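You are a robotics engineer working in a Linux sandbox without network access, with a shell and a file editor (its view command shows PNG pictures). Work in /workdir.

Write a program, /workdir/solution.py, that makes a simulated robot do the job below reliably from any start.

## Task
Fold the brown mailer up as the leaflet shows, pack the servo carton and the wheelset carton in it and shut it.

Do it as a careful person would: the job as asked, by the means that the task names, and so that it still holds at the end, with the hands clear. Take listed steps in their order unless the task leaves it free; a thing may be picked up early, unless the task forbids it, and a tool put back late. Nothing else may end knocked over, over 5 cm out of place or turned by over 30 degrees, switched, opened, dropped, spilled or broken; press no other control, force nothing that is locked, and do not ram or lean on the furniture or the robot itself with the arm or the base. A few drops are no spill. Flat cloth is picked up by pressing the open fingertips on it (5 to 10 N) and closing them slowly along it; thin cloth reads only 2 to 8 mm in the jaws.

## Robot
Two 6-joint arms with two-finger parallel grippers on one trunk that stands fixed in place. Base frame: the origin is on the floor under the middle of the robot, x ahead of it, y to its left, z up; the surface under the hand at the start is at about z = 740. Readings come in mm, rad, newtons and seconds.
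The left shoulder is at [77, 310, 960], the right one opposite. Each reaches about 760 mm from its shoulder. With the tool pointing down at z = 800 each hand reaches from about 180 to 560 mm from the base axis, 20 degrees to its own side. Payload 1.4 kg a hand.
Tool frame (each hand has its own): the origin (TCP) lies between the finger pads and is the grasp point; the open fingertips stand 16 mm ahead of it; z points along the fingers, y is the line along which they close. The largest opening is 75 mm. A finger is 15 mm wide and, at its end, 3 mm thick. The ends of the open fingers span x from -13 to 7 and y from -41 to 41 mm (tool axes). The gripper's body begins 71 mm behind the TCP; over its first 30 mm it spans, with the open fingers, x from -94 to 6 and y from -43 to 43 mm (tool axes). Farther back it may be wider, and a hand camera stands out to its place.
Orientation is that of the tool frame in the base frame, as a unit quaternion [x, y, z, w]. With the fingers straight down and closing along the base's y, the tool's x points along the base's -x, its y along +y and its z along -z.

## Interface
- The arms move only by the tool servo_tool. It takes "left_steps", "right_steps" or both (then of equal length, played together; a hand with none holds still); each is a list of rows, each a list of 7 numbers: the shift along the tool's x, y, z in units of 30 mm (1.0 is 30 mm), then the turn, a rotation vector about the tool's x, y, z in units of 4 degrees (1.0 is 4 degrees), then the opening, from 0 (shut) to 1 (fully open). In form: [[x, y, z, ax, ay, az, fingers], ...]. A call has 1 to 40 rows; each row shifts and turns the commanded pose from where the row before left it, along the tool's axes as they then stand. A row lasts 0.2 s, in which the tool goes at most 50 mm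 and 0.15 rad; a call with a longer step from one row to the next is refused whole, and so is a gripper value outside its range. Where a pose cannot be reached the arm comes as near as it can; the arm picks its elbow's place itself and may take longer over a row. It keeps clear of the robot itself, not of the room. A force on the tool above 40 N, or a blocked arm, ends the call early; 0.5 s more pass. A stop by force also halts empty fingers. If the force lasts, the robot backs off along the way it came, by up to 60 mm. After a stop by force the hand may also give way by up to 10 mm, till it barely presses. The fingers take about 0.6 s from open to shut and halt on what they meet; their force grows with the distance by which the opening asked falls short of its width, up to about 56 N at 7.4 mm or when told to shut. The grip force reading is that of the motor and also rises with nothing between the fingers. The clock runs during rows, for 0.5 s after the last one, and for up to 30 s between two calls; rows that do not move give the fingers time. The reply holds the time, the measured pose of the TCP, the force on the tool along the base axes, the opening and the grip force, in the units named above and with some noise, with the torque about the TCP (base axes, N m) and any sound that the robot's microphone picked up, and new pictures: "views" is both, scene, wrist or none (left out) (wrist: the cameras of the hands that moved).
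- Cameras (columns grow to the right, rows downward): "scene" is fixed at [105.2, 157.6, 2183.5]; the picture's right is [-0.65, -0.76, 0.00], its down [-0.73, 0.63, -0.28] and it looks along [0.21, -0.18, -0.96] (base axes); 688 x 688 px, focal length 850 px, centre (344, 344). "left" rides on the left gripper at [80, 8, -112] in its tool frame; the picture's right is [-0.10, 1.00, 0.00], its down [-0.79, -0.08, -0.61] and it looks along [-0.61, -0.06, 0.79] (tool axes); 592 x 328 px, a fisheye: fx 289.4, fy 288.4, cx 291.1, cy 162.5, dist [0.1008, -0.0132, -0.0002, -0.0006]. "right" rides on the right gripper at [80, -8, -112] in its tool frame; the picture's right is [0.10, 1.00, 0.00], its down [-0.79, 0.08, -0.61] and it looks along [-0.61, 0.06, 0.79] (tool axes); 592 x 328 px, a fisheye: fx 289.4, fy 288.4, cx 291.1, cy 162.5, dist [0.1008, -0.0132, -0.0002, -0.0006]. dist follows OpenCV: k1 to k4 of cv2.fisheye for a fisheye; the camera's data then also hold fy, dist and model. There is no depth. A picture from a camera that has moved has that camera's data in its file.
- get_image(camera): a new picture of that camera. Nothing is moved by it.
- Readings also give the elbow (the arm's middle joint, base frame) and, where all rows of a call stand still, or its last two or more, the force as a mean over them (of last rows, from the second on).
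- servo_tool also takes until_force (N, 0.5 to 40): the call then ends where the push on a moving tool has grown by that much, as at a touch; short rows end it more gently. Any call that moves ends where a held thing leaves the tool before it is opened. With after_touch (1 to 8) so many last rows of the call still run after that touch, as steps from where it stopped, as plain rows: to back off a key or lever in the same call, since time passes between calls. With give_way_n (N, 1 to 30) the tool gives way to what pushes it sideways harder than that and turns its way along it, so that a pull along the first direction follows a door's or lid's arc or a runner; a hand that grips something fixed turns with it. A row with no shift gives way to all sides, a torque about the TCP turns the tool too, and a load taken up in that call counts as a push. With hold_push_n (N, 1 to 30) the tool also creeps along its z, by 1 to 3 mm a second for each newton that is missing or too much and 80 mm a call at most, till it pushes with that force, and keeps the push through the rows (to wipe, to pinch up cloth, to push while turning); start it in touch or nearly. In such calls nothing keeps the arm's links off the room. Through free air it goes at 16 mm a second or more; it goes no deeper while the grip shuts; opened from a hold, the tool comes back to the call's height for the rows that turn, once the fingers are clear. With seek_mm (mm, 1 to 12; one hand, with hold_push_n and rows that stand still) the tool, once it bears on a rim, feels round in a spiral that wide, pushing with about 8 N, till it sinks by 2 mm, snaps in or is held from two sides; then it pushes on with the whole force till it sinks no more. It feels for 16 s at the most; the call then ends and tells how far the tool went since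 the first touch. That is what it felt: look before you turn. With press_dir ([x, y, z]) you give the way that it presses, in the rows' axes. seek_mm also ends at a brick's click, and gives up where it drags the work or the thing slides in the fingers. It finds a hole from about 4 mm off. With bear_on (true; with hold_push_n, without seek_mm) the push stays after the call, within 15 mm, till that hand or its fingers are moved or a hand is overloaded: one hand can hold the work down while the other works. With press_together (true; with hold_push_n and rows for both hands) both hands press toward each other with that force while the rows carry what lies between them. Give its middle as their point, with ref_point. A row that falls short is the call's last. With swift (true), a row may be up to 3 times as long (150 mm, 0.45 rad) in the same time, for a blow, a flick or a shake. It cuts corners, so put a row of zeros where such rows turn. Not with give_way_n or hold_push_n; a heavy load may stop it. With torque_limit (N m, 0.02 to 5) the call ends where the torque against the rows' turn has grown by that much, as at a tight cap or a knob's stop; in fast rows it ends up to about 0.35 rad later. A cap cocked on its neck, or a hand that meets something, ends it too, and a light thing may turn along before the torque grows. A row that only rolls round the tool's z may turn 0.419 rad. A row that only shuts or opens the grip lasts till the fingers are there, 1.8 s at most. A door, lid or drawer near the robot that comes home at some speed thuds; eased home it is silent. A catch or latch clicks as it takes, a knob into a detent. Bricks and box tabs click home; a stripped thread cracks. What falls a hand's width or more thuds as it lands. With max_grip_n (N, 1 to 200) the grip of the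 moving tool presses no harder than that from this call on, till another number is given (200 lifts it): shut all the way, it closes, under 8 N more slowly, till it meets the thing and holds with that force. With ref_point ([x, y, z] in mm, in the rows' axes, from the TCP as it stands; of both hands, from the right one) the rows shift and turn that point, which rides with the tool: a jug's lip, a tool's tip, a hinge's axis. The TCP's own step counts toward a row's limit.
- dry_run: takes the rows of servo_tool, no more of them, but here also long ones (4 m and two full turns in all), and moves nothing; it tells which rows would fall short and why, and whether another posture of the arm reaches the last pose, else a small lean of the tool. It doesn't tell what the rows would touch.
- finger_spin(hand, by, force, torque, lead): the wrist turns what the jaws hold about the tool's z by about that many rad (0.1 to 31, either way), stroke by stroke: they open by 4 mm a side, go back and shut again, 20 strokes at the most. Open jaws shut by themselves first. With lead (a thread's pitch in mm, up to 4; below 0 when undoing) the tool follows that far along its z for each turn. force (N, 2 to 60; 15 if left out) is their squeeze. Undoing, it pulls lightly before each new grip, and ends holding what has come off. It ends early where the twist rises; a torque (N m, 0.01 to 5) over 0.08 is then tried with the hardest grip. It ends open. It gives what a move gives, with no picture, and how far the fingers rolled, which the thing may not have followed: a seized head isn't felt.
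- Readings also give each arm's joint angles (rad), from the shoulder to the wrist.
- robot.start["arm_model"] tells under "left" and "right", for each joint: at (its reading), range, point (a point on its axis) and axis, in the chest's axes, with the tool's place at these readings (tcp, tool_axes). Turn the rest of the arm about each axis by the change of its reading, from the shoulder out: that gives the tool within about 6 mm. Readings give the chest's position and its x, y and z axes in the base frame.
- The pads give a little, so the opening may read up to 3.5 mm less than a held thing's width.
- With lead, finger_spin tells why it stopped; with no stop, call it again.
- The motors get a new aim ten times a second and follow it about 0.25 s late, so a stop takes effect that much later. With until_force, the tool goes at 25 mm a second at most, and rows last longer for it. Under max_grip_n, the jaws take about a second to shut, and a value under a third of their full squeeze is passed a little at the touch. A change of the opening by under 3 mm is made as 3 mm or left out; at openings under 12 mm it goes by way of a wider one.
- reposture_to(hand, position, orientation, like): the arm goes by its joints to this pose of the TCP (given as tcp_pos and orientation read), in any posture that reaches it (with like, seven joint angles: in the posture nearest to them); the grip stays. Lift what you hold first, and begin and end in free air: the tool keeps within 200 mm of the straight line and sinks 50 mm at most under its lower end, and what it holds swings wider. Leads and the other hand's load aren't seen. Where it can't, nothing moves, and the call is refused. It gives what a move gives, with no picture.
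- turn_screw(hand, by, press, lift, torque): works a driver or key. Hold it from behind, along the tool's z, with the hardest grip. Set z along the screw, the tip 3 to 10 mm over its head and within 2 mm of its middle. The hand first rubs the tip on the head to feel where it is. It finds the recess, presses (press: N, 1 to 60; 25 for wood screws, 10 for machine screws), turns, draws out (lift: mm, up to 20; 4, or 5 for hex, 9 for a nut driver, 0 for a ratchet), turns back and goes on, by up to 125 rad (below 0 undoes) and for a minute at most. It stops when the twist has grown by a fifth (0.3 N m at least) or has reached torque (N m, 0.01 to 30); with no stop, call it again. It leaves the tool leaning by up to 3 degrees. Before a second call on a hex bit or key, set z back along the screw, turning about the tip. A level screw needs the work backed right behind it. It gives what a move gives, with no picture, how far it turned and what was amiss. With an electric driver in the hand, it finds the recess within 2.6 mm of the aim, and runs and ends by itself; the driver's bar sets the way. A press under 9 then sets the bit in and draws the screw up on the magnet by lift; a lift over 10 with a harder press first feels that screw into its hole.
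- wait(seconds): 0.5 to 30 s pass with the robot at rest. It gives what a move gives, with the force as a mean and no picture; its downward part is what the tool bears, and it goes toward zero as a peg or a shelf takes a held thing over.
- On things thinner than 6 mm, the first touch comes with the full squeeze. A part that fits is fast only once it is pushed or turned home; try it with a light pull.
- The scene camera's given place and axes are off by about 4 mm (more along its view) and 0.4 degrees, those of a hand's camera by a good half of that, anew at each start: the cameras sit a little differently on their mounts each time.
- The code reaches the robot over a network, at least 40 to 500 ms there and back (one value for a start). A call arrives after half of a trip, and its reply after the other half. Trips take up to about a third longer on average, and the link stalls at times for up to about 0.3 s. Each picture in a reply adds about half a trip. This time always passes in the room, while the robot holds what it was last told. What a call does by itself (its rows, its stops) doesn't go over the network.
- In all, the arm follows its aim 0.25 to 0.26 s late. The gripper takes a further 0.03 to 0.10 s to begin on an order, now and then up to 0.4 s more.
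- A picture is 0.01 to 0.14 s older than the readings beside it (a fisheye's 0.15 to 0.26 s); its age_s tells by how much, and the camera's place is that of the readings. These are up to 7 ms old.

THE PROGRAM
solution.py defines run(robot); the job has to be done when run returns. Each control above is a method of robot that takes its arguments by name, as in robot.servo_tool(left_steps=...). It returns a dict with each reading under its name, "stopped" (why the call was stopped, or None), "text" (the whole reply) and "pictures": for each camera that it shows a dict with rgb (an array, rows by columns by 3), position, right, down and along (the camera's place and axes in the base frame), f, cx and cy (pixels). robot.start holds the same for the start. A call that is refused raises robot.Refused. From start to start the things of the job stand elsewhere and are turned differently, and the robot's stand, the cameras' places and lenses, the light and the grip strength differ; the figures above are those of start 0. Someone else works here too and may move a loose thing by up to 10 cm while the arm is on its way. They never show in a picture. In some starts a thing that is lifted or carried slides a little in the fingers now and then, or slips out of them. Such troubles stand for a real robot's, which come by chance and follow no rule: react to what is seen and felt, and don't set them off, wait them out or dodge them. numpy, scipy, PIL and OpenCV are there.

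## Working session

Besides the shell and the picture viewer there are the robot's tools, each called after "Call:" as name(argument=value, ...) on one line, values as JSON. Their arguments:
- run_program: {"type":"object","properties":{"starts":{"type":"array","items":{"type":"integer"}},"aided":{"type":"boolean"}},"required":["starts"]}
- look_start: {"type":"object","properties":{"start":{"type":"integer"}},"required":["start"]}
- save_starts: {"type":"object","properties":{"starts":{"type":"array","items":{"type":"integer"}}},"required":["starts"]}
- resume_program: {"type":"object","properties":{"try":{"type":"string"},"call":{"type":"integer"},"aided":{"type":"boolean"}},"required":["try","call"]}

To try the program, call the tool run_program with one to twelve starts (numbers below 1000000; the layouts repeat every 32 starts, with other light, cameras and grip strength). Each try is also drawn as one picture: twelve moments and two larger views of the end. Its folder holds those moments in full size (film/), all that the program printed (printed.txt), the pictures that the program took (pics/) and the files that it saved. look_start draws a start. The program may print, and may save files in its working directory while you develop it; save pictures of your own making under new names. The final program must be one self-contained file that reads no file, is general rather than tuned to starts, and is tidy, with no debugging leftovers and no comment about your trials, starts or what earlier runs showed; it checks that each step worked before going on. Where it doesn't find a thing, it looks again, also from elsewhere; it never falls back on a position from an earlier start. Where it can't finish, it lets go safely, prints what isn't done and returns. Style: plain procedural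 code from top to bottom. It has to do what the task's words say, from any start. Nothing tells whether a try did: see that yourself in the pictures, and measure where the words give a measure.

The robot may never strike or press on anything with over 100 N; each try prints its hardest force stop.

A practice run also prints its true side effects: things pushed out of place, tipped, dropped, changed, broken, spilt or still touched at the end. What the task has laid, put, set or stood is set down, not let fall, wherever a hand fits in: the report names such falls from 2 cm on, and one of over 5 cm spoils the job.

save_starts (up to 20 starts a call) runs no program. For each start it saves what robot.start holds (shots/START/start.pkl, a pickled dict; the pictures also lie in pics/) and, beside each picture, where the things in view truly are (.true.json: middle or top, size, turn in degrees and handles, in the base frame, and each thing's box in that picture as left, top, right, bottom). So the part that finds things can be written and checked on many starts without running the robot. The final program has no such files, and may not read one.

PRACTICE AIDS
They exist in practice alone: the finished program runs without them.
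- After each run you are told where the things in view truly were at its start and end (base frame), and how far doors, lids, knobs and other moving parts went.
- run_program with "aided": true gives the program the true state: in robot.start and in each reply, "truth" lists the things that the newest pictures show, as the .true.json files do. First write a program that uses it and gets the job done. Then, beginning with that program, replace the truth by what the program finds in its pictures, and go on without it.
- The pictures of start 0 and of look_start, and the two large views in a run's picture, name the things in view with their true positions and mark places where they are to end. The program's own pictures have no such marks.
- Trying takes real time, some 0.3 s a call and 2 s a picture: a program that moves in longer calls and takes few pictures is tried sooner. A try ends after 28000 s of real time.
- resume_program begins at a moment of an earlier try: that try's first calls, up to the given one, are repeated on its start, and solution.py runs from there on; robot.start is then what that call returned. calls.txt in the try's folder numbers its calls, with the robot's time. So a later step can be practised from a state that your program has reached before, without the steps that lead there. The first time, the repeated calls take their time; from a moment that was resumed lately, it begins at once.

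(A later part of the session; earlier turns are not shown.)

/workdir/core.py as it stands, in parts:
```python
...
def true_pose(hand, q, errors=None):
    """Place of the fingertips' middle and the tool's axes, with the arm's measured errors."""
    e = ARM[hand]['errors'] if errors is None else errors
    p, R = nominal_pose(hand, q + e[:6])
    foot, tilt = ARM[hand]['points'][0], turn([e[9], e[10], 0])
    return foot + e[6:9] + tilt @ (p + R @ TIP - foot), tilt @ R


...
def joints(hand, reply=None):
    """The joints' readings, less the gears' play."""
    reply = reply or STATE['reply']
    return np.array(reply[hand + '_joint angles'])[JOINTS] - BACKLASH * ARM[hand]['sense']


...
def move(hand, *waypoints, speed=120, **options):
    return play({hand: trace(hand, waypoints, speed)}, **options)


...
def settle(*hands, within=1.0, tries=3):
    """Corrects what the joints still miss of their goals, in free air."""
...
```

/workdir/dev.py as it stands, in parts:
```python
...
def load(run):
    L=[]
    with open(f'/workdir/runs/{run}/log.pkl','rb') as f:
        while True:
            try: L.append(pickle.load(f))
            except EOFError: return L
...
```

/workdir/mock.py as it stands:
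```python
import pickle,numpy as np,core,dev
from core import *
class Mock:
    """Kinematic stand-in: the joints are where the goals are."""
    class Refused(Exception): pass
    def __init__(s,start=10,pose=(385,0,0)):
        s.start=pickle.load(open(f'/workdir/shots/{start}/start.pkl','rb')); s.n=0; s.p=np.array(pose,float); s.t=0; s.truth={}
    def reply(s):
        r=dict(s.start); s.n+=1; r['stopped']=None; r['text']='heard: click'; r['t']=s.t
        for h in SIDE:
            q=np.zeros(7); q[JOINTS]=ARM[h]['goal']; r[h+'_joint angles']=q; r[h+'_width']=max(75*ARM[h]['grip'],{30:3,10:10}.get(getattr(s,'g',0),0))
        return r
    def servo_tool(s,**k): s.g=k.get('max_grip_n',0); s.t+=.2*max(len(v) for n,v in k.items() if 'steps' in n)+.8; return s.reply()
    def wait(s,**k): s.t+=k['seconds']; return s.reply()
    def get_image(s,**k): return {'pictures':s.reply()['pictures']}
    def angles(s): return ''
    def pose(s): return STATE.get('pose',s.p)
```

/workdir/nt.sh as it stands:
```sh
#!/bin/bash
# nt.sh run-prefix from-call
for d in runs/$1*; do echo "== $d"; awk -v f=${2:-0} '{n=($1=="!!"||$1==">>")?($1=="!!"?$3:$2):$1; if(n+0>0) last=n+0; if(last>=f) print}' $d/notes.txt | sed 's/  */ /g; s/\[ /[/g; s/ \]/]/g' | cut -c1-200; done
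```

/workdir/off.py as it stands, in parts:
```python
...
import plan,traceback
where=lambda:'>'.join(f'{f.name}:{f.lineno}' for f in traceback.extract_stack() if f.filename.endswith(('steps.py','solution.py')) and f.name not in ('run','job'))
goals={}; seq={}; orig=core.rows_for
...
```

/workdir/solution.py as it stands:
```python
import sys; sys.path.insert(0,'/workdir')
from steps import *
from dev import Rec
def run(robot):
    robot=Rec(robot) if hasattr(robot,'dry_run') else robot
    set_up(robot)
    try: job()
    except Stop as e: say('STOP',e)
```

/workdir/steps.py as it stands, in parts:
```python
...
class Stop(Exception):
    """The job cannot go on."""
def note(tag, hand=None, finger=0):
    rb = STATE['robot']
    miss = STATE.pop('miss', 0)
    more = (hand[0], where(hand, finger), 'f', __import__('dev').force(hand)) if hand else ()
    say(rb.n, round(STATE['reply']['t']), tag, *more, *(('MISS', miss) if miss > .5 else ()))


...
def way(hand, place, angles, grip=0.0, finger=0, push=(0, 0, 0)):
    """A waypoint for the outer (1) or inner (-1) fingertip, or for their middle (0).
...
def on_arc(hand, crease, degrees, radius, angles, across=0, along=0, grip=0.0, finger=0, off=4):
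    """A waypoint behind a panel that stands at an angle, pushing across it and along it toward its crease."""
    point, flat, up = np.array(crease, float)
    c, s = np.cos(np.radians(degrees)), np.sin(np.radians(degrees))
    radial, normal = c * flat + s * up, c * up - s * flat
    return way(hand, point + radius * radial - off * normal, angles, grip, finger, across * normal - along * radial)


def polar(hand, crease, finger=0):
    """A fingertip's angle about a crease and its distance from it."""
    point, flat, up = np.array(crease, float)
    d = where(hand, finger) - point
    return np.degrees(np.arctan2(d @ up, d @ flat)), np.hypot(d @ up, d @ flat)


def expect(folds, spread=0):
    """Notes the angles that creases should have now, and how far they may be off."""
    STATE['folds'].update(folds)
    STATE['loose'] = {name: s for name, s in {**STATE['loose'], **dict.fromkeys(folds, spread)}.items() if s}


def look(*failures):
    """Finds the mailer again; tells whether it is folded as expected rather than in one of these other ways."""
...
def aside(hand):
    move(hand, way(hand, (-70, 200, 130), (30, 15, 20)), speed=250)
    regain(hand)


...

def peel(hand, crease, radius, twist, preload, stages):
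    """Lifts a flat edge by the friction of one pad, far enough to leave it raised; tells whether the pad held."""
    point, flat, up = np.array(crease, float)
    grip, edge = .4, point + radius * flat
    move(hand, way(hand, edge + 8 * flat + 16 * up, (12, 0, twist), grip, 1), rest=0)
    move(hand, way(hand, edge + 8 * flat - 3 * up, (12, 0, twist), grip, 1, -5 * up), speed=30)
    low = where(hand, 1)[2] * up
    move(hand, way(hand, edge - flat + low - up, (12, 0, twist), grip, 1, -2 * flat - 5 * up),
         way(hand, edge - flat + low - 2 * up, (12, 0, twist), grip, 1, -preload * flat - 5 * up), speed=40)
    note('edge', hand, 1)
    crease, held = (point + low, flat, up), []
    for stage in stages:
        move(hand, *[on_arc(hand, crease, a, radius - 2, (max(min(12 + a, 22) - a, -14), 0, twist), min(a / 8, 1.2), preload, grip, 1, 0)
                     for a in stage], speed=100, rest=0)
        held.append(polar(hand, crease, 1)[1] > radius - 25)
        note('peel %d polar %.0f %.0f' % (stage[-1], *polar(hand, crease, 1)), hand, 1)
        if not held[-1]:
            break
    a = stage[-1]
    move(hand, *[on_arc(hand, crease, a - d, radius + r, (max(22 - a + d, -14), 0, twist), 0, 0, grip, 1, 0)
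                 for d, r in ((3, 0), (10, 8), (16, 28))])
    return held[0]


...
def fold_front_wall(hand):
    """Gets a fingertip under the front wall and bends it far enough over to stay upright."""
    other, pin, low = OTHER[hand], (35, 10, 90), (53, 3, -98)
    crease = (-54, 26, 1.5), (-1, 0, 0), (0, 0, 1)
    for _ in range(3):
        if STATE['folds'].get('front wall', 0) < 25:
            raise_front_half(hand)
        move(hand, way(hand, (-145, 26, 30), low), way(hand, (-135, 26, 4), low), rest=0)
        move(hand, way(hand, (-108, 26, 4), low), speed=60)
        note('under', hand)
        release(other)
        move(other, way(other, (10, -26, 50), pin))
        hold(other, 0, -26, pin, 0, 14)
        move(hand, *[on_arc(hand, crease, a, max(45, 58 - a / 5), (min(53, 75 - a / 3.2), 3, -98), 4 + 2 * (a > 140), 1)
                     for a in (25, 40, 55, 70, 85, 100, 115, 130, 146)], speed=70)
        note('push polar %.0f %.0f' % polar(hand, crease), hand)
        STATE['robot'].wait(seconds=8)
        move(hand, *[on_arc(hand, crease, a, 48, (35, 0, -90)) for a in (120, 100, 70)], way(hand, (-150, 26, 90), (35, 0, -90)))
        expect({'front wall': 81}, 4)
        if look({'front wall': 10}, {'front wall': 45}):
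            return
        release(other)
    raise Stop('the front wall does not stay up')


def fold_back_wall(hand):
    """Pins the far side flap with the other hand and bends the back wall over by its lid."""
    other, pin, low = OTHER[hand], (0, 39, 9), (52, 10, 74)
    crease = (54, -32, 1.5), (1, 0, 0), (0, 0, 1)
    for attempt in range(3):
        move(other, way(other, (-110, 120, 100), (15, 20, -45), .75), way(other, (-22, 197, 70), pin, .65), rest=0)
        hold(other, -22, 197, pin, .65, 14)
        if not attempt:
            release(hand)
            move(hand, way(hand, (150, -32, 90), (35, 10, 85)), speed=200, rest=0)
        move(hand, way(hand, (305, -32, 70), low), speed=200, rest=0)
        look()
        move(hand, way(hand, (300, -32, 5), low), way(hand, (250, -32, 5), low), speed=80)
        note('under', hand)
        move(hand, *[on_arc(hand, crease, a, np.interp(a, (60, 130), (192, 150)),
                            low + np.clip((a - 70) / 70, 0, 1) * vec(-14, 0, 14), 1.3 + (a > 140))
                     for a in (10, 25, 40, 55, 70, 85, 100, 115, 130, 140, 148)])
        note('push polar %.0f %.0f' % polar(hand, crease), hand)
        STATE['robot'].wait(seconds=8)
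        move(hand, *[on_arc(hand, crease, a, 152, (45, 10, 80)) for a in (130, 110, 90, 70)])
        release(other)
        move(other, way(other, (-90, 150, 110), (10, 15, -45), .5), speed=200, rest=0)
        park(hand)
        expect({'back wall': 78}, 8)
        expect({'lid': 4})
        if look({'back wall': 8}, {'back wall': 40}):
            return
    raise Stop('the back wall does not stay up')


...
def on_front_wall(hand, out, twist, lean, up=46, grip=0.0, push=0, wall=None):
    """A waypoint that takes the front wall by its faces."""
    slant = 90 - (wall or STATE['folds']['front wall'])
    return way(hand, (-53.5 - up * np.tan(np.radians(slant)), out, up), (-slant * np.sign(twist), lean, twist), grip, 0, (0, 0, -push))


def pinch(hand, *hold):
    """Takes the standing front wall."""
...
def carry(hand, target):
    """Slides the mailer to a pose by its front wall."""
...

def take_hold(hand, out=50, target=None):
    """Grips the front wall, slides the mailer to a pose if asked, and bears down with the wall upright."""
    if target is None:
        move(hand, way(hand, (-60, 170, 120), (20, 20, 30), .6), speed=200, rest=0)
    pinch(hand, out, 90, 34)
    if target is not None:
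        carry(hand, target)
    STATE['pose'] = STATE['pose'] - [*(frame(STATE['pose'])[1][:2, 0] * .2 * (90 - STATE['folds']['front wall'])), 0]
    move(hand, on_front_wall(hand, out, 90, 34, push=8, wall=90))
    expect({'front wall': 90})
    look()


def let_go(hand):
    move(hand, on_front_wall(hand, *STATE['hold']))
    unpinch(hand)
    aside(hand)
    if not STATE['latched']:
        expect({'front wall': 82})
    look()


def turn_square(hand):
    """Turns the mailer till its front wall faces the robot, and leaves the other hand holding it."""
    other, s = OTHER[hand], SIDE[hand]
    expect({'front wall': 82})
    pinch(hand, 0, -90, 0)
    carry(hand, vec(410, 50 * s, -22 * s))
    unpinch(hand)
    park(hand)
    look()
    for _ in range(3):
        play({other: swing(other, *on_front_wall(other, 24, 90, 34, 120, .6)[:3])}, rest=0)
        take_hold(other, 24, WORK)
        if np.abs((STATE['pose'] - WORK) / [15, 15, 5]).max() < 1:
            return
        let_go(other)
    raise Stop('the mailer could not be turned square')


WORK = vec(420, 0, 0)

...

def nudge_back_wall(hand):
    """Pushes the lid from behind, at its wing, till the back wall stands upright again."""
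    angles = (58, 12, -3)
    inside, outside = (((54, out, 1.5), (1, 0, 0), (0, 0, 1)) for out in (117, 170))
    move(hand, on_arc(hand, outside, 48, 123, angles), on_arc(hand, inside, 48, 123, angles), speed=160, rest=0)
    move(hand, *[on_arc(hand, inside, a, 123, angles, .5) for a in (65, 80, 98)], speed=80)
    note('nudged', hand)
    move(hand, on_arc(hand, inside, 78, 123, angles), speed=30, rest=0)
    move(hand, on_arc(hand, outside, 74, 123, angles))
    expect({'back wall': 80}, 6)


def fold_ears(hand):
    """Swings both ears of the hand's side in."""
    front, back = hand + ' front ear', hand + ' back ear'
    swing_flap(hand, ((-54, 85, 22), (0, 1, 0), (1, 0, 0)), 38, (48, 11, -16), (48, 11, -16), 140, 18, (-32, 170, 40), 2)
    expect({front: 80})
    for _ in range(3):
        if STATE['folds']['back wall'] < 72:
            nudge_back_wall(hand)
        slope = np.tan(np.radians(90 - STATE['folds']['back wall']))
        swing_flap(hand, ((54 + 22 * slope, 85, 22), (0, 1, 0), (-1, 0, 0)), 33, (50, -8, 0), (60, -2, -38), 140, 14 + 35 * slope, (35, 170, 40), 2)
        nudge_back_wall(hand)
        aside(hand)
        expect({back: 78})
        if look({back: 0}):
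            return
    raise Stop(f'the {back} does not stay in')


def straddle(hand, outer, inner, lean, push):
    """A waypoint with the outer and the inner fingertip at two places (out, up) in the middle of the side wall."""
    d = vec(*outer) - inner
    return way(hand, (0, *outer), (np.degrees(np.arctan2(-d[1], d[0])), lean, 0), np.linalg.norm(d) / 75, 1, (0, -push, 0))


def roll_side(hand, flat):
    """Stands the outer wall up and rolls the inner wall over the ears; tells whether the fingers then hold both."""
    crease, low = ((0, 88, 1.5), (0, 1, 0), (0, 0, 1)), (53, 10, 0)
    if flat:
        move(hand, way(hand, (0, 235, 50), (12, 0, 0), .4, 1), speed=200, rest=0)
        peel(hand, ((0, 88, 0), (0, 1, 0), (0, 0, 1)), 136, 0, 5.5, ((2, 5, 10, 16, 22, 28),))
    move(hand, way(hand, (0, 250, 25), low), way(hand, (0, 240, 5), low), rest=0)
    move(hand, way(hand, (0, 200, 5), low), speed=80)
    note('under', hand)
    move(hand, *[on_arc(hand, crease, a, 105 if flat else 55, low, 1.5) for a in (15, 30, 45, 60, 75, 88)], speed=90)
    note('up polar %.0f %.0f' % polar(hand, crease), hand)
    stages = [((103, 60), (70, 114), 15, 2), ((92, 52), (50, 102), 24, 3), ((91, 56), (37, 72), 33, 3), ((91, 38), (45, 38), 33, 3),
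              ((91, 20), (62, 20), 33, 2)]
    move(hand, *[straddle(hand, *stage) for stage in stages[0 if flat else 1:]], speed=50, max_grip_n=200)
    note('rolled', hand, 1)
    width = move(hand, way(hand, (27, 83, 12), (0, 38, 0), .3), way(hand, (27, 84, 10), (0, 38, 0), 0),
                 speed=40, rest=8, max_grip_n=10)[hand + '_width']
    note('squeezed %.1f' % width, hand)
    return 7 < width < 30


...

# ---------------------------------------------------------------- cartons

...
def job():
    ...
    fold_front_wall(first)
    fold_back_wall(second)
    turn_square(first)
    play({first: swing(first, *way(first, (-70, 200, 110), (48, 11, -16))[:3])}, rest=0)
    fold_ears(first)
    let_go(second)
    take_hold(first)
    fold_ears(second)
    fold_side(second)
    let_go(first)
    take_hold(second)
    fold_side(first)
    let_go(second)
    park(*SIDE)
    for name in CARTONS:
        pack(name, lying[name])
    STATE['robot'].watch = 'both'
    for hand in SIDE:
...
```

```bash
cd /workdir && cat > /tmp/c4.py <<'E'
import sys; sys.path.insert(0,'/workdir')
import dev,numpy as np,re,glob,os
for run,a,b in (('036_start15',168,226),):
  L=dev.load(run); print(run)
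  for n in range(a,min(b,len(L))):
    name,kw,r=L[n]
    T={x['name'].replace('brown mailer ',''):x.get('now') for x in r.get('truth') or []}
    if r.get('pictures') and 't' in r: print(n,r['t'],[k for k in kw if k!='views'],'w',r['right_width'],'gf',r['right_grip_force'],'F',r['right_contact_force'],r['left_contact_force'],[T.get(k) for k in ('front wall','back wall','right outer wall','right wall top','right inner wall','right back ear')])
E
python3 /tmp/c4.py | sed 's/_steps//g'; ./nt.sh 036 177 | cut -c1-150 | grep -v "~"
```

```text
036_start15
169 370.3 ['left'] w 29.8 gf 0.1 F [0.4, 0.1, -2.6] [0.6, -0.9, 0.1] [82.0, 84.0, 89.8, 70.4, 108.7, None]
170 371.7 ['left'] w 29.8 gf 0.1 F [0.2, -0.1, -2.7] [-0.1, 1.3, -2.5] [82.0, 84.0, 89.8, 70.4, 108.7, None]
171 373.9 ['left'] w 29.8 gf 0.1 F [0.5, -0.6, -3.1] [-5.2, -0.2, -1.1] [82.0, 84.0, 89.8, 70.4, 108.7, None]
173 377.7 ['right'] w 0.0 gf 16.5 F [-4.0, -3.5, 0.6] [-4.2, -1.3, 0.2] [82.0, 84.0, 89.8, 70.4, 108.7, None]
174 378.7 ['right'] w 0.0 gf 16.5 F [5.9, 2.6, -0.2] [-3.9, -0.4, -1.0] [82.0, 84.0, 89.8, 70.4, 108.7, None]
175 379.7 ['right'] w 0.0 gf 16.7 F [-0.7, -1.3, -3.3] [-4.3, 0.1, -0.7] [82.0, 84.0, 89.8, 70.4, 108.7, None]
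176 381.8 ['right'] w 0.0 gf 16.3 F [3.1, 0.7, 8.1] [-4.4, -1.8, 0.0] [82.1, 83.9, 89.9, 73.1, 106.0, 89.5]
177 383.8 ['right'] w 0.0 gf 16.5 F [-1.0, -0.5, 12.4] [-4.6, -1.0, -0.5] [82.4, 83.9, 89.9, 75.4, 103.8, 89.5]
178 385.9 ['right'] w 0.0 gf 16.1 F [2.4, 0.9, 20.2] [-3.9, -0.7, 0.1] [82.6, 83.8, 89.9, 76.4, 102.8, 89.5]
179 387.9 ['right'] w 0.0 gf 16.4 F [-2.4, -1.0, 23.5] [-3.1, -0.8, -0.3] [82.7, 83.7, 89.9, 77.2, 102.0, 89.5]
180 390.0 ['right'] w 0.0 gf 16.1 F [0.8, -1.1, 28.0] [-4.0, -1.4, -0.2] [82.8, 83.4, 89.9, 78.1, 101.1, 89.5]
181 391.9 ['right'] w 0.0 gf 15.9 F [8.9, 1.1, 17.7] [-4.3, -0.9, -1.0] [82.8, 83.2, 89.6, 78.5, 100.7, 89.4]
182 393.9 ['right'] w 0.0 gf 16.0 F [-9.2, -1.1, 23.0] [-2.6, -1.0, 0.1] [82.8, 83.1, 89.6, 79.0, 100.3, 89.4]
183 396.0 ['right'] w 0.0 gf 16.4 F [6.7, 0.5, 18.1] [-1.9, -0.1, 0.1] [82.8, 83.1, 89.6, 79.1, 100.2, 89.4]
184 397.6 ['right'] w 0.0 gf 15.9 F [-2.4, -0.2, 23.4] [-3.3, -0.2, 0.8] [82.8, 83.1, 89.6, 79.1, 100.1, 89.4]
185 399.9 ['right'] w 0.0 gf 16.7 F [0.0, 0.5, -2.4] [-3.4, -0.8, 0.8] [82.8, 83.1, 89.6, 79.2, 100.1, 89.4]
187 407.8 ['right'] w 0.0 gf 15.6 F [5.0, 1.2, -0.7] [-2.4, -0.7, -0.4] [82.8, 83.1, 89.6, 79.2, 100.1, None]
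188 410.4 ['right'] w 0.0 gf 16.5 F [-1.1, -1.8, 18.5] [-2.6, -0.3, -0.5] [82.8, 83.1, 90.4, 78.8, 100.5, 90.0]
189 413.6 ['left'] w 0.0 gf 16.1 F [-0.8, -1.7, 17.5] [7.1, -0.1, -2.5] [82.9, 83.0, 90.4, 78.8, 100.5, 90.4]
190 415.4 ['left'] w 0.0 gf 16.2 F [-0.9, -2.1, 17.4] [6.1, 2.5, -2.4] [82.9, None, 90.4, 78.7, 100.6, 90.0]
191 416.5 ['left'] w 0.0 gf 16.3 F [-2.0, -2.2, 17.4] [6.0, 2.1, -2.6] [82.9, None, 90.4, 78.7, 100.6, 90.0]
192 417.6 ['left'] w 0.0 gf 16.4 F [-1.3, -2.1, 16.8] [6.9, 1.2, -2.3] [82.9, None, 90.4, 78.7, 100.6, 90.0]
193 420.1 ['right'] w 0.0 gf 16.7 F [-2.7, -1.7, 25.0] [6.4, 1.5, -1.9] [82.9, None, 90.4, 78.7, 100.6, 90.0]
194 422.9 ['left'] w 0.0 gf 16.5 F [-2.4, -1.9, 25.7] [-7.3, -2.7, 1.6] [82.9, 91.2, 90.4, 78.7, 100.6, 90.0]
195 425.2 ['left'] w 0.0 gf 16.4 F [-2.3, -2.0, 25.6] [5.0, -0.3, 0.5] [82.9, 91.1, 90.4, 78.7, 100.6, 90.0]
196 428.0 ['left'] w 0.0 gf 16.2 F [-2.1, -1.9, 24.5] [0.6, 0.9, 1.7] [82.9, None, 90.4, 78.7, 100.6, 90.0]
197 429.1 ['left'] w 0.0 gf 16.4 F [-2.2, -1.6, 24.9] [0.3, -1.1, 2.7] [83.0, None, 90.4, 78.7, 100.6, 90.0]
198 430.1 ['left'] w 0.0 gf 16.4 F [-2.1, -1.6, 25.2] [3.2, -1.2, -2.1] [83.0, None, 90.4, 78.7, 100.6, 90.0]
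199 431.2 ['left'] w 0.0 gf 16.6 F [-2.2, -1.7, 25.3] [1.3, 0.5, 3.5] [83.0, None, 90.4, 78.7, 100.6, 90.0]
200 432.2 ['left'] w 0.0 gf 16.7 F [-1.8, -1.4, 25.0] [0.1, -1.3, -2.4] [83.0, None, 90.4, 78.7, 100.6, 90.0]
201 435.4 ['left', 'max_grip_n'] w 0.0 gf 17.0 F [-1.8, -2.2, 24.7] [-0.5, -0.5, 0.5] [82.7, None, 90.3, 77.4, 101.9, 89.9]
202 437.3 ['left'] w 0.0 gf 16.5 F [-2.6, -1.5, 25.2] [-5.8, 2.3, 6.0] [91.2, None, 90.3, 77.3, 101.9, 89.9]
203 438.7 ['left'] w 0.0 gf 16.7 F [-1.7, -1.9, 24.1] [-10.8, 2.0, 5.0] [91.2, None, 90.3, 77.3, 101.9, 89.8]
204 440.2 ['left'] w 0.0 gf 16.4 F [-0.9, -2.1, 24.8] [-11.9, 4.3, 3.9] [91.2, 85.0, 90.3, 77.3, 101.9, 89.9]
205 442.2 ['left'] w 0.0 gf 16.4 F [-2.2, -2.2, 24.1] [-5.6, 1.0, 1.5] [90.4, 85.0, 90.4, 77.3, 101.9, 90.0]
206 443.4 ['left'] w 0.0 gf 17.0 F [-1.3, -2.8, 25.4] [3.8, -0.9, -0.2] [90.4, 85.0, 90.4, 77.3, 101.9, 90.0]
207 445.7 ['right'] w 0.0 gf 16.8 F [0.0, 0.9, -1.8] [5.5, -1.2, -0.4] [88.4, 84.6, 89.7, 77.2, 102.0, 89.5]
209 455.8 ['left'] w 0.0 gf 16.1 F [-0.5, -0.8, -1.5] [-5.6, -0.7, 0.0] [88.4, 84.6, 89.7, 77.2, 102.0, 89.5]
210 461.5 ['right'] w 0.0 gf 16.4 F [4.9, 2.4, -0.1] [-5.5, -1.7, -0.8] [88.4, 84.6, 89.7, 77.2, 102.0, 89.5]
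211 462.5 ['right'] w 0.0 gf 16.7 F [-4.8, -1.9, -0.3] [-5.8, -0.4, -0.9] [88.4, 84.6, 89.7, 77.2, 102.0, 89.5]
212 463.5 ['right'] w 0.0 gf 17.1 F [0.1, 0.3, -3.3] [-5.8, -0.3, -0.4] [88.4, 84.6, 89.7, 77.2, 102.0, 89.5]
213 464.5 ['right'] w 0.0 gf 16.1 F [0.6, -1.2, 1.1] [-5.0, -0.7, -0.3] [88.4, 84.6, 89.7, 77.2, 102.0, 89.5]
214 465.5 ['right'] w 0.0 gf 16.4 F [4.0, 1.0, -2.4] [-5.1, -0.5, -0.3] [88.4, 84.6, 89.7, 77.2, 102.0, 89.5]
215 467.4 ['right'] w 0.0 gf 16.7 F [-2.7, -2.4, 10.4] [-5.6, -1.4, 0.1] [88.3, 86.8, 90.4, 81.8, 97.6, 90.0]
216 469.4 ['right'] w 0.0 gf 16.5 F [-2.2, -1.3, 15.9] [-4.5, -0.4, -1.1] [88.3, 87.0, 90.4, 83.5, 96.9, 90.0]
217 471.5 ['right'] w 0.0 gf 16.3 F [-2.3, -0.9, 22.0] [-4.8, -0.1, 0.0] [88.3, 87.1, 90.4, 88.2, 92.2, 90.0]
218 474.7 ['left'] w 0.0 gf 16.1 F [-2.8, -1.5, 20.6] [7.8, 0.0, -2.4] [88.3, 87.2, 90.4, 88.9, 91.5, 90.0]
219 476.6 ['left'] w 0.0 gf 16.3 F [-2.3, -1.6, 21.1] [7.0, 1.4, -2.7] [88.3, None, 90.4, 89.0, 91.4, 90.0]
220 477.6 ['left'] w 0.0 gf 16.3 F [-2.2, -2.0, 22.1] [6.0, 1.3, -3.1] [88.3, None, 90.4, 89.0, 91.4, 90.0]
221 479.9 ['right'] w 0.0 gf 16.5 F [-1.3, -0.3, 27.0] [6.4, 1.2, -2.9] [88.3, None, 90.4, 89.1, 91.3, 90.0]
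222 482.7 ['left'] w 0.0 gf 16.1 F [-1.0, -0.5, 27.2] [-7.0, -1.7, 1.0] [88.3, 91.2, 90.4, 89.3, 91.0, 90.0]
223 485.0 ['right'] w 0.0 gf 16.5 F [-0.9, 1.1, -2.0] [-6.1, -1.1, 1.0] [88.3, None, 89.6, 88.2, 91.1, 89.5]
224 488.8 ['right'] w 0.0 gf 16.4 F [-5.9, 2.0, -2.0] [-6.8, -1.7, 1.1] [None, None, 89.6, 88.2, 91.1, None]
== runs/036_start15
177 384 top 10 r [-12.1 88. 65.6] f [0.5 0. -8.3] [420. -4. 3.] 
178 386 top 16 r [-12.7 87.3 65.2] f [0.3 0.3 -14.] [420. -4. 3.] 
179 388 top 22 r [-14.1 88.1 63.9] f [0.1 0.4 -19.5] [420. -4. 3.] 
180 390 top 28 r [-17. 90. 58.9] f [-0.5 0.7 -23.6] [420. -4. 3.] 
181 392 rub r [-19.2 89.2 62.4] f [-5.5 0.3 -18.7] [420. -4. 3.] 
182 394 rub r [-11. 89.3 63.9] f [5.7 0.2 -22.] [420. -4. 3.] 
183 396 rub r [-19.4 89.2 62.1] f [-5.4 0.2 -19.3] [420. -4. 3.] 
184 398 rub r [-13. 87.7 64.1] f [0.4 0.1 -22.4] [420. -4. 3.] 
186 400 end [420. -4. 3.] 
188 410 top r [-17.3 91.1 61.] f [2.3 -1.6 -15.5] [420. -4. 3.] 
190 415 nudge l [47.3 101.8 94.] f [-0.6 -0.6 0.1] [420. -4. 3.] 
191 416 nudge l [45.5 102.2 94.1] f [-1.8 -0.5 0.1] [419. -4. 4.] 
192 418 nudge l [45.1 101.4 94.1] f [-2.8 -0.1 0.2] [419. -4. 4.] 
193 420 top r [-22.9 92.5 55.1] f [0.9 -0.8 -24.] [419. -4. 4.] 
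194 423 off l [90.1 169. 91.3] f [-1.1 0.9 0.4] [419. -4. 4.] 
201 435 pinched 2.7 l [-62.3 59. 45.7] f [1. -0.7 -1.7] [420. -4. 3.] 
202 437 fw l [-55.6 60.2 45.1] f [0.3 0.4 -2.4] [420. -4. 3.] 
203 439 fw l [-52.2 61.6 44.9] f [4.3 -0.9 -3.7] [422. -3. 2.] 
204 440 fw l [-46.2 63.8 44.8] f [7.7 -2. -4.7] [425. -3. 1.] 
208 446 end [424. -3. 1.] 
 >> 215 ['heard: click, click']
215 467 top r [-15.5 84.5 66.9] f [1.6 -0.3 -4.4] [425. -2. 1.] 
216 469 top r [-16.8 85.2 65.1] f [1. 0.2 -9.4] [425. -2. 1.] 
217 472 top r [-20. 85.5 62.7] f [0.4 0.8 -14.] [425. -2. 1.] 
219 477 nudge l [48.8 101.7 94.7] f [-1.4 0. 0.3] [425. -2. 1.] 
220 478 nudge l [48. 101.6 94.5] f [-2.4 -0. 0.1] [425. -2. 1.] 
221 480 top r [-23.9 88.5 56.] f [-1.2 1.8 -19.4] [425. -2. 1.] 
222 483 off l [91.1 170.4 91.1] f [-1.1 0.3 0.1] [425. -2. 1.] 
225 489 end [424. -2. 1.] 
```

```bash
cd /workdir && ./nt.sh 033 85 | cut -c1-150 | awk '$1<150' | head -70
```

```text
90 ~ FW=82
90 208 pinched 2.9 r [-61.8 25. 46.6] f [0.2 0.2 0.5] [415. 45. -23.] 
96 214 canonical [414. -2. 0.] 
97 ~ FW=91
101 ~ LFE=145
101 228 ear polar 137 34 l [-30.7 59.6 20.6] f [-0.9 -1.8 -1.3] [414. -3. -1.] 
102 ~ LFE=80
102 230 ear done l [-29.6 170.8 39.9] f [-0.9 0.3 0.2] [414. -3. -1.] 
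105 ~ LBE=138 BW=65
105 239 ear polar 131 32 l [34.3 64.2 22.3] f [1. -1.3 -0.6] [413. -2. 0.] 
106 ~ LBE=75
106 242 ear done l [34.3 173.4 36.5] f [-0.5 -1.4 -0.7] [413. -2. 0.] 
107 242 ears [413. -2. 0.] 
108 ~ FW=83
112 249 [414. -3. 0.] 
119 ~ L=5
119 262 pinched 2.7 l [-59.6 42.6 47.9] f [-0.2 -0.4 -0.3] [417. -3. -1.] 
120 ~ FW=90
121 263 [418. -4. 0.] 
124 ~ RFE=149
124 272 ear polar 143 36 r [-32.4 56.3 22.1] f [-0.4 -0.6 -0.2] [418. -3. 0.] 
125 ~ RFE=82
125 274 ear done r [-29.3 171. 40.6] f [-0.7 0.3 0.6] [418. -3. 0.] 
127 ~ RBE=1
128 ~ BW=63 RBE=141
128 283 ear polar 135 32 r [35.4 62.1 26.] f [0.7 -0.2 0.3] [417. -4. -1.] 
129 ~ RBE=77
129 285 ear done r [36.4 173.7 38.6] f [-0.5 -1.3 -0.5] [417. -4. -1.] 
131 ~ BW=93 RLW=8
131 290 nudged r [39.9 115.8 119.6] f [-0.7 0.9 0.6] [416. -4. -1.] 
132 ~ BW=80 RLW=2
133 294 nudge done r [92.3 172.6 118.2] f [-0.1 -0.7 0.2] [416. -4. -1.] 
134 294 ears [416. -4. -1.] 
135 ~ FW=82
138 301 [419. -4. -1.] 
141 ~ BW=78
144 ~ LBE=89
144 311 ear pinched 2.2 l [25.2 87.4 22.7] f [-0.9 0.2 1.9] [422. -4. 0.] 
145 ~ LBE=88 BW=85
145 313 ear held l [20.1 87. 22.7] f [1. -0.8 -4.1] [422. -5. 0.] 
146 313 [422. -5. 0.] 
!! stopped 160 stopped in row 3 (right hand): the held thing left the tool; the commanded 
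```

```bash
cd /workdir && cp steps.py steps041.py && python3 - <<'E'
s=open('steps.py').read()
def rep(a,b,n=1):
    global s
    assert s.count(a)==n,(a,s.count(a))
    s=s.replace(a,b)
rep('''def peel(hand''','''def slip_under(hand, start, end, angles):
    """Slides the shut fingertips under a raised edge, clear of the table, on which they would jam."""
    move(hand, way(hand, np.add(start, (0, 0, 22)), angles), way(hand, np.add(start, (0, 0, 4)), angles), rest=0)
    move(hand, way(hand, np.add(start, np.subtract(end, start) * .15), angles), speed=40)
    settle(hand, within=2, tries=2)
    note('before', hand)
    move(hand, way(hand, end, angles), speed=60)
    note('under', hand)


def peel(hand''')
rep('''        move(hand, way(hand, (-145, 26, 30), low), way(hand, (-135, 26, 4), low), rest=0)
        move(hand, way(hand, (-108, 26, 4), low), speed=60)
        note('under', hand)
''','''        slip_under(hand, (-145, 26, 8), (-108, 26, 8), low)
''')
rep('''        move(hand, way(hand, (300, -32, 5), low), way(hand, (250, -32, 5), low), speed=80)
        note('under', hand)
''','''        slip_under(hand, (308, -32, 11), (250, -32, 11), low)
''')
a=s.index('def take_hold'); b=s.index('def let_go')
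s=s[:a]+'''def bear_down(hand):
    """Sets the gripped front wall upright and pins the mailer by it."""
    move(hand, on_front_wall(hand, *STATE['hold'], push=8, wall=90))
    expect({'front wall': 90})
    look()


def take_hold(hand, slide=True):
    """Grips the front wall near the hand's own end, slides the mailer back into place and pins it."""
    move(hand, way(hand, (-60, 170, 120), (20, 20, 30), .6), speed=200, rest=0)
    pinch(hand, 50, 90, 34)
    if slide and np.abs(STATE['pose'] - WORK).max() > 7:
        carry(hand, WORK)
    bear_down(hand)


'''+s[b:]
rep('''        take_hold(other, 24, WORK)
''','''        pinch(other, 24, 90, 34)
        carry(other, WORK)
        bear_down(other)
''')
rep('WORK = vec(420, 0, 0)','WORK = vec(417, 0, 0)')
a=s.index('def nudge_back_wall'); b=s.index('def fold_ears')
s=s[:a]+'''def behind_wing(hand, degrees, out=117):
    """A waypoint with the shut fingertips behind the lid's wing, for an angle of the back wall."""
    return on_arc(hand, ((54, out, 1.5), (1, 0, 0), (0, 0, 1)), degrees, 123, (58, 12, -3))


def push_back_wall(hand):
    """Pushes the lid from behind, at its wing, till the back wall stands upright."""
    move(hand, behind_wing(hand, 48, 170), behind_wing(hand, 48), speed=160, rest=0)
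    move(hand, *[behind_wing(hand, degrees) for degrees in (65, 80, 99)], speed=80)
    note('nudged', hand)


def leave_back_wall(hand):
    move(hand, behind_wing(hand, 78), speed=30, rest=0)
    move(hand, behind_wing(hand, 74, 170))
    expect({'back wall': 81}, 6)


'''+s[b:]
rep('''            nudge_back_wall(hand)
        slope''','''            push_back_wall(hand)
            leave_back_wall(hand)
        slope''')
rep('''        nudge_back_wall(hand)
        aside(hand)''','''        push_back_wall(hand)
        leave_back_wall(hand)
        aside(hand)''')
a=s.index('def roll_side'); b=s.index('# ---------------------------------------------------------------- cartons')
s=s[:a]+'''def on_side_wall(hand, lean, grip=0.0, push=0):
    """A waypoint astride the side wall, low down."""
    return way(hand, (27, 85, 12), (0, lean, 0), grip, 0, (0, 0, -push))


def squeeze(hand, newtons):
    width = move(hand, on_side_wall(hand, 41), speed=40, rest=7, max_grip_n=newtons)[hand + '_width']
    note('squeezed %d: %.1f gf %.1f' % (newtons, width, STATE['reply'][hand + '_grip_force']), hand)
    return width


def roll_side(hand, flat):
    """Stands the outer wall up and rolls the inner wall over the ears; tells whether the fingers then hold both."""
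    crease, low = ((0, 88, 1.5), (0, 1, 0), (0, 0, 1)), (53, 10, 0)
    if flat:
        move(hand, way(hand, (0, 235, 50), (12, 0, 0), .4, 1), speed=200, rest=0)
        peel(hand, ((0, 88, 0), (0, 1, 0), (0, 0, 1)), 136, 0, 5.5, ((2, 5, 10, 16, 22, 28),))
        slip_under(hand, (0, 248, 7), (0, 202, 8), low)
    else:
        move(hand, way(hand, (0, 210, 40), low), rest=0)
    move(hand, *[on_arc(hand, crease, a, 105 if flat else 55, low, 1.5) for a in (15, 30, 45, 60, 75, 88)], speed=90)
    note('up polar %.0f %.0f' % polar(hand, crease), hand)
    stages = [((103, 60), (70, 114), 15, 2), ((92, 52), (50, 102), 24, 3), ((91, 56), (37, 72), 33, 3), ((91, 38), (45, 38), 33, 3),
              ((91, 20), (62, 20), 33, 2)]
    move(hand, *[straddle(hand, *stage) for stage in stages[0 if flat else 1:]], speed=50, max_grip_n=200)
    note('rolled', hand, 1)
    return 7 < squeeze(hand, 8) < 32


def press_home(hand, most):
    """Squeezes the tabs up to their slots, then bears on the wall's top with the palm; tells whether they have clicked."""
    squeeze(hand, 35)
    move(hand, on_side_wall(hand, 41, .2), on_side_wall(hand, 45, .2), speed=40, rest=2)
    note('slid', hand)
    move(hand, on_side_wall(hand, 45), rest=6, max_grip_n=8)
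    ARM[hand]['bearing'] = vec(3, 0, -75)
    for newtons in range(8, most + 1, 6):
        move(hand, on_side_wall(hand, 49, 0, newtons), speed=40, rest=3)
        note('palm %d w %.1f lean %.1f F %.0f' % (newtons, STATE['reply'][hand + '_width'], np.degrees(np.arccos(-true_pose(hand, joints(hand))[1][2, 2])), STATE['reply'][hand + '_contact_force'][2]), hand)
        if 'click' in str(STATE['heard']) and newtons >= 20:
            break
    move(hand, on_side_wall(hand, 46, 0, 4), rest=0)
    ARM[hand]['bearing'] = TIP
    return 'click' in str(STATE['heard'])


def lock_side(hand):
    """Presses the tabs home. The ears let the wall's top down only while front and back wall stand upright."""
    other = OTHER[hand]
    if STATE['latched'] and press_home(hand, 26):
        return True
    for _ in range(2):
        let_go(other)
        push_back_wall(other)
        press_home(hand, 14)
        leave_back_wall(other)
        aside(other)
        look()
        take_hold(other, slide=False)
        if press_home(hand, 26):
            return True
    return False


def fold_side(hand):
    """Folds the side wall of the hand's side and locks its tabs in the base."""
    walls, flat = [hand + ' outer wall', hand + ' wall top', hand + ' inner wall'], True
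    for _ in range(3):
        STATE['heard'] = []
        rolled = roll_side(hand, flat)
        expect(dict.fromkeys(walls + [hand + ' front ear', hand + ' back ear'], 90))
        locked = rolled and lock_side(hand)
        move(hand, on_side_wall(hand, 42, .4), rest=2)
        move(hand, way(hand, (0, 85, 95), (0, 33, 0), .4), rest=0)
        aside(hand)
        expect({'back wall': 86}, 4)
        if look(dict(zip(walls, (0, 10, 5))), dict(zip(walls, (52, 40, 65)))) and locked:
            STATE['latched'] = True
            return
        flat = STATE['folds'][walls[0]] < 25
        if flat:
            fold_ears(hand)
    raise Stop(f'the {hand} side wall does not lock')


'''+s[b:]
rep('''    fold_side(second)
''','''    STATE['robot'].watch = True
    fold_side(second)
''')
open('steps.py','w').write(s)
E
python3 off.py 395,34,-73 | grep -v "HIT.*press_home\|HIT.*roll_side\|swing_flap"
```

```text
57 HIT fold_back_wall:264>slip_under:185 r.fin:TF0@4/5
128 HIT fold_side:498 r.body:ROW6@0/1 r.body:RWT4@0/1 r.body:RIW6@0/1
135 HIT fold_side:498 r.body:ROW6@0/1 r.body:RWT4@0/1 r.body:RIW6@0/1
142 HIT fold_side:498 r.body:ROW6@0/1 r.body:RWT4@0/1 r.body:RIW6@0/1
STOP the right side wall does not lock

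t 333.40000000000003
```

```bash
cd /workdir && sed -i 's/{30:3,10:10}/{30:3,10:10,8:10,35:10}/' mock.py && python3 off.py 395,34,-73 | grep -v "HIT.*press_home\|HIT.*roll_side\|swing_flap"
```

```text
57 HIT fold_back_wall:264>slip_under:185 r.fin:TF0@4/5
155 HIT fold_side:498 r.body:ROW6@0/1 r.body:RWT4@0/1 r.body:RIW6@0/1
180 GAP fold_side:495>roll_side:450 13.8 tool/tool row 20/23
189 HIT fold_side:498 l.body:LOW6@0/1 l.body:LWT4@0/1 l.body:LIW6@0/1
257 HIT shut_lid:652 r.body:TF0@7/8
258 HIT shut_lid:654 r.fin:TF0@0/6 r.body:TF0@4/6
259 HIT shut_lid:654 r.body:TF0@1/2
260 HIT shut_lid:654 r.body:TF0@0/2

t 603.9999999999994
```

Call:
run_program(starts=[15,2], aided=true)

```text
start 15: the program ran to its end; ended at 704 s after 384 calls; force stops 0; side effects: none; picture: runs/042_start15/film.png
truly, at the start (base frame, mm): brown mailer middle [466.0, -48.0, 741.0], turned -102.0 degrees; servo carton middle [497.0, 254.0, 750.0], turned 159.0 degrees; brown mailer inside top [470.0, -49.0, 743.0], turned -102.0 degrees; wheelset carton middle [537.0, -374.0, 749.0], turned 172.0 degrees; brown mailer left front ear middle [407.0, 76.0, 741.0], turned to -0.0 degrees (shut 90.0, open 0.0); brown mailer front wall middle [382.0, -30.0, 741.0], turned to 0.0 degrees (shut 90.0, open 0.0); brown mailer left outer wall middle [492.0, 70.0, 741.0], turned to -0.0 degrees (shut 90.0, open 0.0); brown mailer left wall top middle [500.0, 105.0, 741.0], turned to 0.0 degrees (shut 90.0, open 0.0); brown mailer left inner wall middle [508.0, 139.0, 741.0], turned to 0.0 degrees (shut 90.0, open 0.0); brown mailer right front ear middle [360.0, -136.0, 741.0], turned to -0.0 degrees (shut 90.0, open 0.0); brown mailer left back ear middle [573.0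, 40.0, 741.0], turned to 0.0 degrees (shut 90.0, open 0.0); brown mailer back wall middle [551.0, -67.0, 741.0], turned to -0.0 degrees (shut 90.0, open 0.0); brown mailer right outer wall middle [440.0, -167.0, 741.0], turned to -0.0 degrees (shut 90.0, open 0.0); brown mailer right inner wall middle [425.0, -236.0, 741.0], turned to 0.0 degrees (shut 90.0, open 0.0); brown mailer right wall top middle [433.0, -202.0, 741.0], turned to 0.0 degrees (shut 90.0, open 0.0); brown mailer right back ear middle [526.0, -173.0, 741.0], turned to 0.0 degrees (shut 90.0, open 0.0)
truly, at the end (base frame, mm): brown mailer middle [441.0, -11.0, 741.0], turned -98.0 degrees; servo carton middle [444.0, 16.0, 753.0], turned 173.0 degrees; brown mailer inside top [445.0, -12.0, 743.0], turned -98.0 degrees; wheelset carton middle [400.0, -399.0, 749.0], turned 180.0 degrees; brown mailer left lid wing middle [506.0, 81.0, 859.0], turned to 16.4 degrees (shut 90.0, open 0.0); brown mailer left wall top middle [453.0, 73.0, 807.0], turned to 89.9 degrees (shut 90.0, open 0.0); brown mailer left front ear middle [423.0, 77.0, 773.0], turned to 89.5 degrees (shut 90.0, open 0.0); brown mailer left outer wall middle [453.0, 77.0, 774.0], turned to 89.6 degrees (shut 90.0, open 0.0); brown mailer left inner wall middle [452.0, 70.0, 775.0], turned to 89.4 degrees (shut 90.0, open 0.0); brown mailer tuck flap middle [508.0, -20.0, 939.0], turned to -1.1 degrees (shut 90.0, open 0.0); brown mailer front wall middle [387.0, -3.0, 774.0], turned to 89.5 degrees (shut 90.0, open 0.0); brown mailer right lid wing middle [485.0, -119.0, 859.0], turned to 1.4 degrees (shut 90.0, open 0.0); brown mailer lid middle [499.0, -19.0, 859.0], turned to -6.3 degrees (shut 90.0, open 0.0); brown mailer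 right wall top middle [429.0, -95.0, 807.0], turned to 79.7 degrees (shut 90.0, open 0.0); brown mailer right outer wall middle [428.0, -99.0, 774.0], turned to 89.7 degrees (shut 90.0, open 0.0); brown mailer right inner wall middle [429.0, -92.0, 776.0], turned to 99.6 degrees (shut 90.0, open 0.0)
truly, parts that move: brown mailer left front ear turns from 90 (shut) to 0 (open) degrees: -0 at the start, -3.9 to 147.1 on the way, 89.5 at the end; brown mailer front wall turns from 90 (shut) to 0 (open) degrees: 0 at the start, 0 to 136.6 on the way, 89.5 at the end; brown mailer left outer wall turns from 90 (shut) to 0 (open) degrees: -0 at the start, -0 to 90.4 on the way, 89.6 at the end; brown mailer left wall top turns from 90 (shut) to 0 (open) degrees: 0 at the start, -0.1 to 99.3 on the way, 89.9 at the end; brown mailer left inner wall turns from 90 (shut) to 0 (open) degrees: 0 at the start, 0 to 101.1 on the way, 89.4 at the end; brown mailer right front ear turns from 90 (shut) to 0 (open) degrees: -0 at the start, -3.9 to 150.2 on the way, 89.5 at the end; brown mailer left back ear turns from 90 (shut) to 0 (open) degrees: 0 at the start, -5 to 136.9 on the way, 89.5 at the end; brown mailer back wall turns from 90 (shut) to 0 (open) degrees: -0 at the start, -0 to 138.1 on the way, 90.4 at the end

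start 2: the program ran to its end; ended at 631 s after 276 calls; force stops 0; side effects: swap box front is still touched; picture: runs/042_start2/film.png
truly, at the start (base frame, mm): brown mailer middle [355.0, 48.0, 741.0], turned -126.0 degrees; servo carton middle [379.0, 344.0, 750.0], turned -70.0 degrees; brown mailer inside top [359.0, 45.0, 743.0], turned -126.0 degrees; wheelset carton middle [441.0, -266.0, 749.0], turned 87.0 degrees; brown mailer right back ear middle [360.0, -90.0, 741.0], turned to 0.0 degrees (shut 90.0, open 0.0); brown mailer right outer wall middle [284.0, -50.0, 741.0], turned to -0.0 degrees (shut 90.0, open 0.0); brown mailer right wall top middle [263.0, -79.0, 741.0], turned to 0.0 degrees (shut 90.0, open 0.0); brown mailer right inner wall middle [243.0, -108.0, 741.0], turned to 0.0 degrees (shut 90.0, open 0.0); brown mailer back wall middle [426.0, -3.0, 741.0], turned to -0.0 degrees (shut 90.0, open 0.0); brown mailer right lid wing middle [435.0, -135.0, 741.0], turned to 0.0 degrees (shut 90.0, open 0.0); brown mailer right front ear middle [223.0, 9.0, 741.0], turned to -0.0 degrees (shut 90.0, open 0.0); brown mailer lid middle [494.0, -53.0, 741.0], turned to -0.0 degrees (shut 90.0, open 0.0); brown mailer front wall middle [286.0, 98.0, 741.0], turned to 0.0 degrees (shut 90.0, open 0.0); brown mailer left back ear middle [488.0, 86.0, 741.0], turned to 0.0 degrees (shut 90.0, open 0.0); brown mailer tuck flap middle [560.0, -101.0, 741.0], turned to -0.0 degrees (shut 90.0, open 0.0); brown mailer left outer wall middle [426.0, 146.0, 741.0], turned to -0.0 degrees (shut 90.0, open 0.0)
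truly, at the end (base frame, mm): brown mailer middle [418.0, 3.0, 754.0], turned -89.0 degrees; servo carton middle [402.0, 396.0, 750.0], turned -1.0 degrees; brown mailer inside top [422.0, 3.0, 756.0], turned -89.0 degrees; wheelset carton middle [399.0, -402.0, 749.0], turned -1.0 degrees; brown mailer left front ear middle [385.0, 94.0, 774.0], turned to 82.0 degrees (shut 90.0, open 0.0); brown mailer front wall middle [364.0, 6.0, 786.0], turned to 90.0 degrees (shut 90.0, open 0.0); brown mailer right inner wall middle [421.0, -125.0, 858.0], turned to 0.7 degrees (shut 90.0, open 0.0); brown mailer left outer wall middle [415.0, 123.0, 743.0], turned to 5.3 degrees (shut 90.0, open 0.0); brown mailer left back ear middle [457.0, 98.0, 780.0], turned to 77.6 degrees (shut 90.0, open 0.0); brown mailer right wall top middle [421.0, -120.0, 823.0], turned to 23.8 degrees (shut 90.0, open 0.0); brown mailer left wall top middle [414.0, 159.0, 742.0], turned to 1.1 degrees (shut 90.0, open 0.0); brown mailer back wall middle [482.0, 8.0, 785.0], turned to 72.6 degrees (shut 90.0, open 0.0); brown mailer right outer wall middle [420.0, -102.0, 793.0], turned to 50.8 degrees (shut 90.0, open 0.0); brown mailer right front ear middle [390.0, -80.0, 796.0], turned to 86.4 degrees (shut 90.0, open 0.0); brown mailer left inner wall middle [413.0, 194.0, 742.0], turned to 1.0 degrees (shut 90.0, open 0.0); brown mailer left lid wing middle [500.0, 119.0, 854.0], turned to 1.2 degrees (shut 90.0, open 0.0)
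truly, parts that move: brown mailer right back ear turns from 90 (shut) to 0 (open) degrees: 0 at the start, -0.9 to 139.3 on the way, 75.8 at the end; brown mailer right outer wall turns from 90 (shut) to 0 (open) degrees: -0 at the start, -0 to 69.7 on the way, 50.8 at the end; brown mailer right wall top turns from 90 (shut) to 0 (open) degrees: 0 at the start, 0 to 51.1 on the way, 23.8 at the end; brown mailer right inner wall turns from 90 (shut) to 0 (open) degrees: 0 at the start, -12.6 to 24.7 on the way, 0.7 at the end; brown mailer back wall turns from 90 (shut) to 0 (open) degrees: -0 at the start, -0 to 138.2 on the way, 72.6 at the end; brown mailer right lid wing turns from 90 (shut) to 0 (open) degrees: 0 at the start, 0 to 90 on the way, 51.3 at the end; brown mailer right front ear turns from 90 (shut) to 0 (open) degrees: -0 at the start, -7.1 to 148.4 on the way, 86.4 at the end; brown mailer lid turns from 90 (shut) to 0 (open) degrees: -0 at the start, -0.1 to 16.5 on the way, 5 at the end
```

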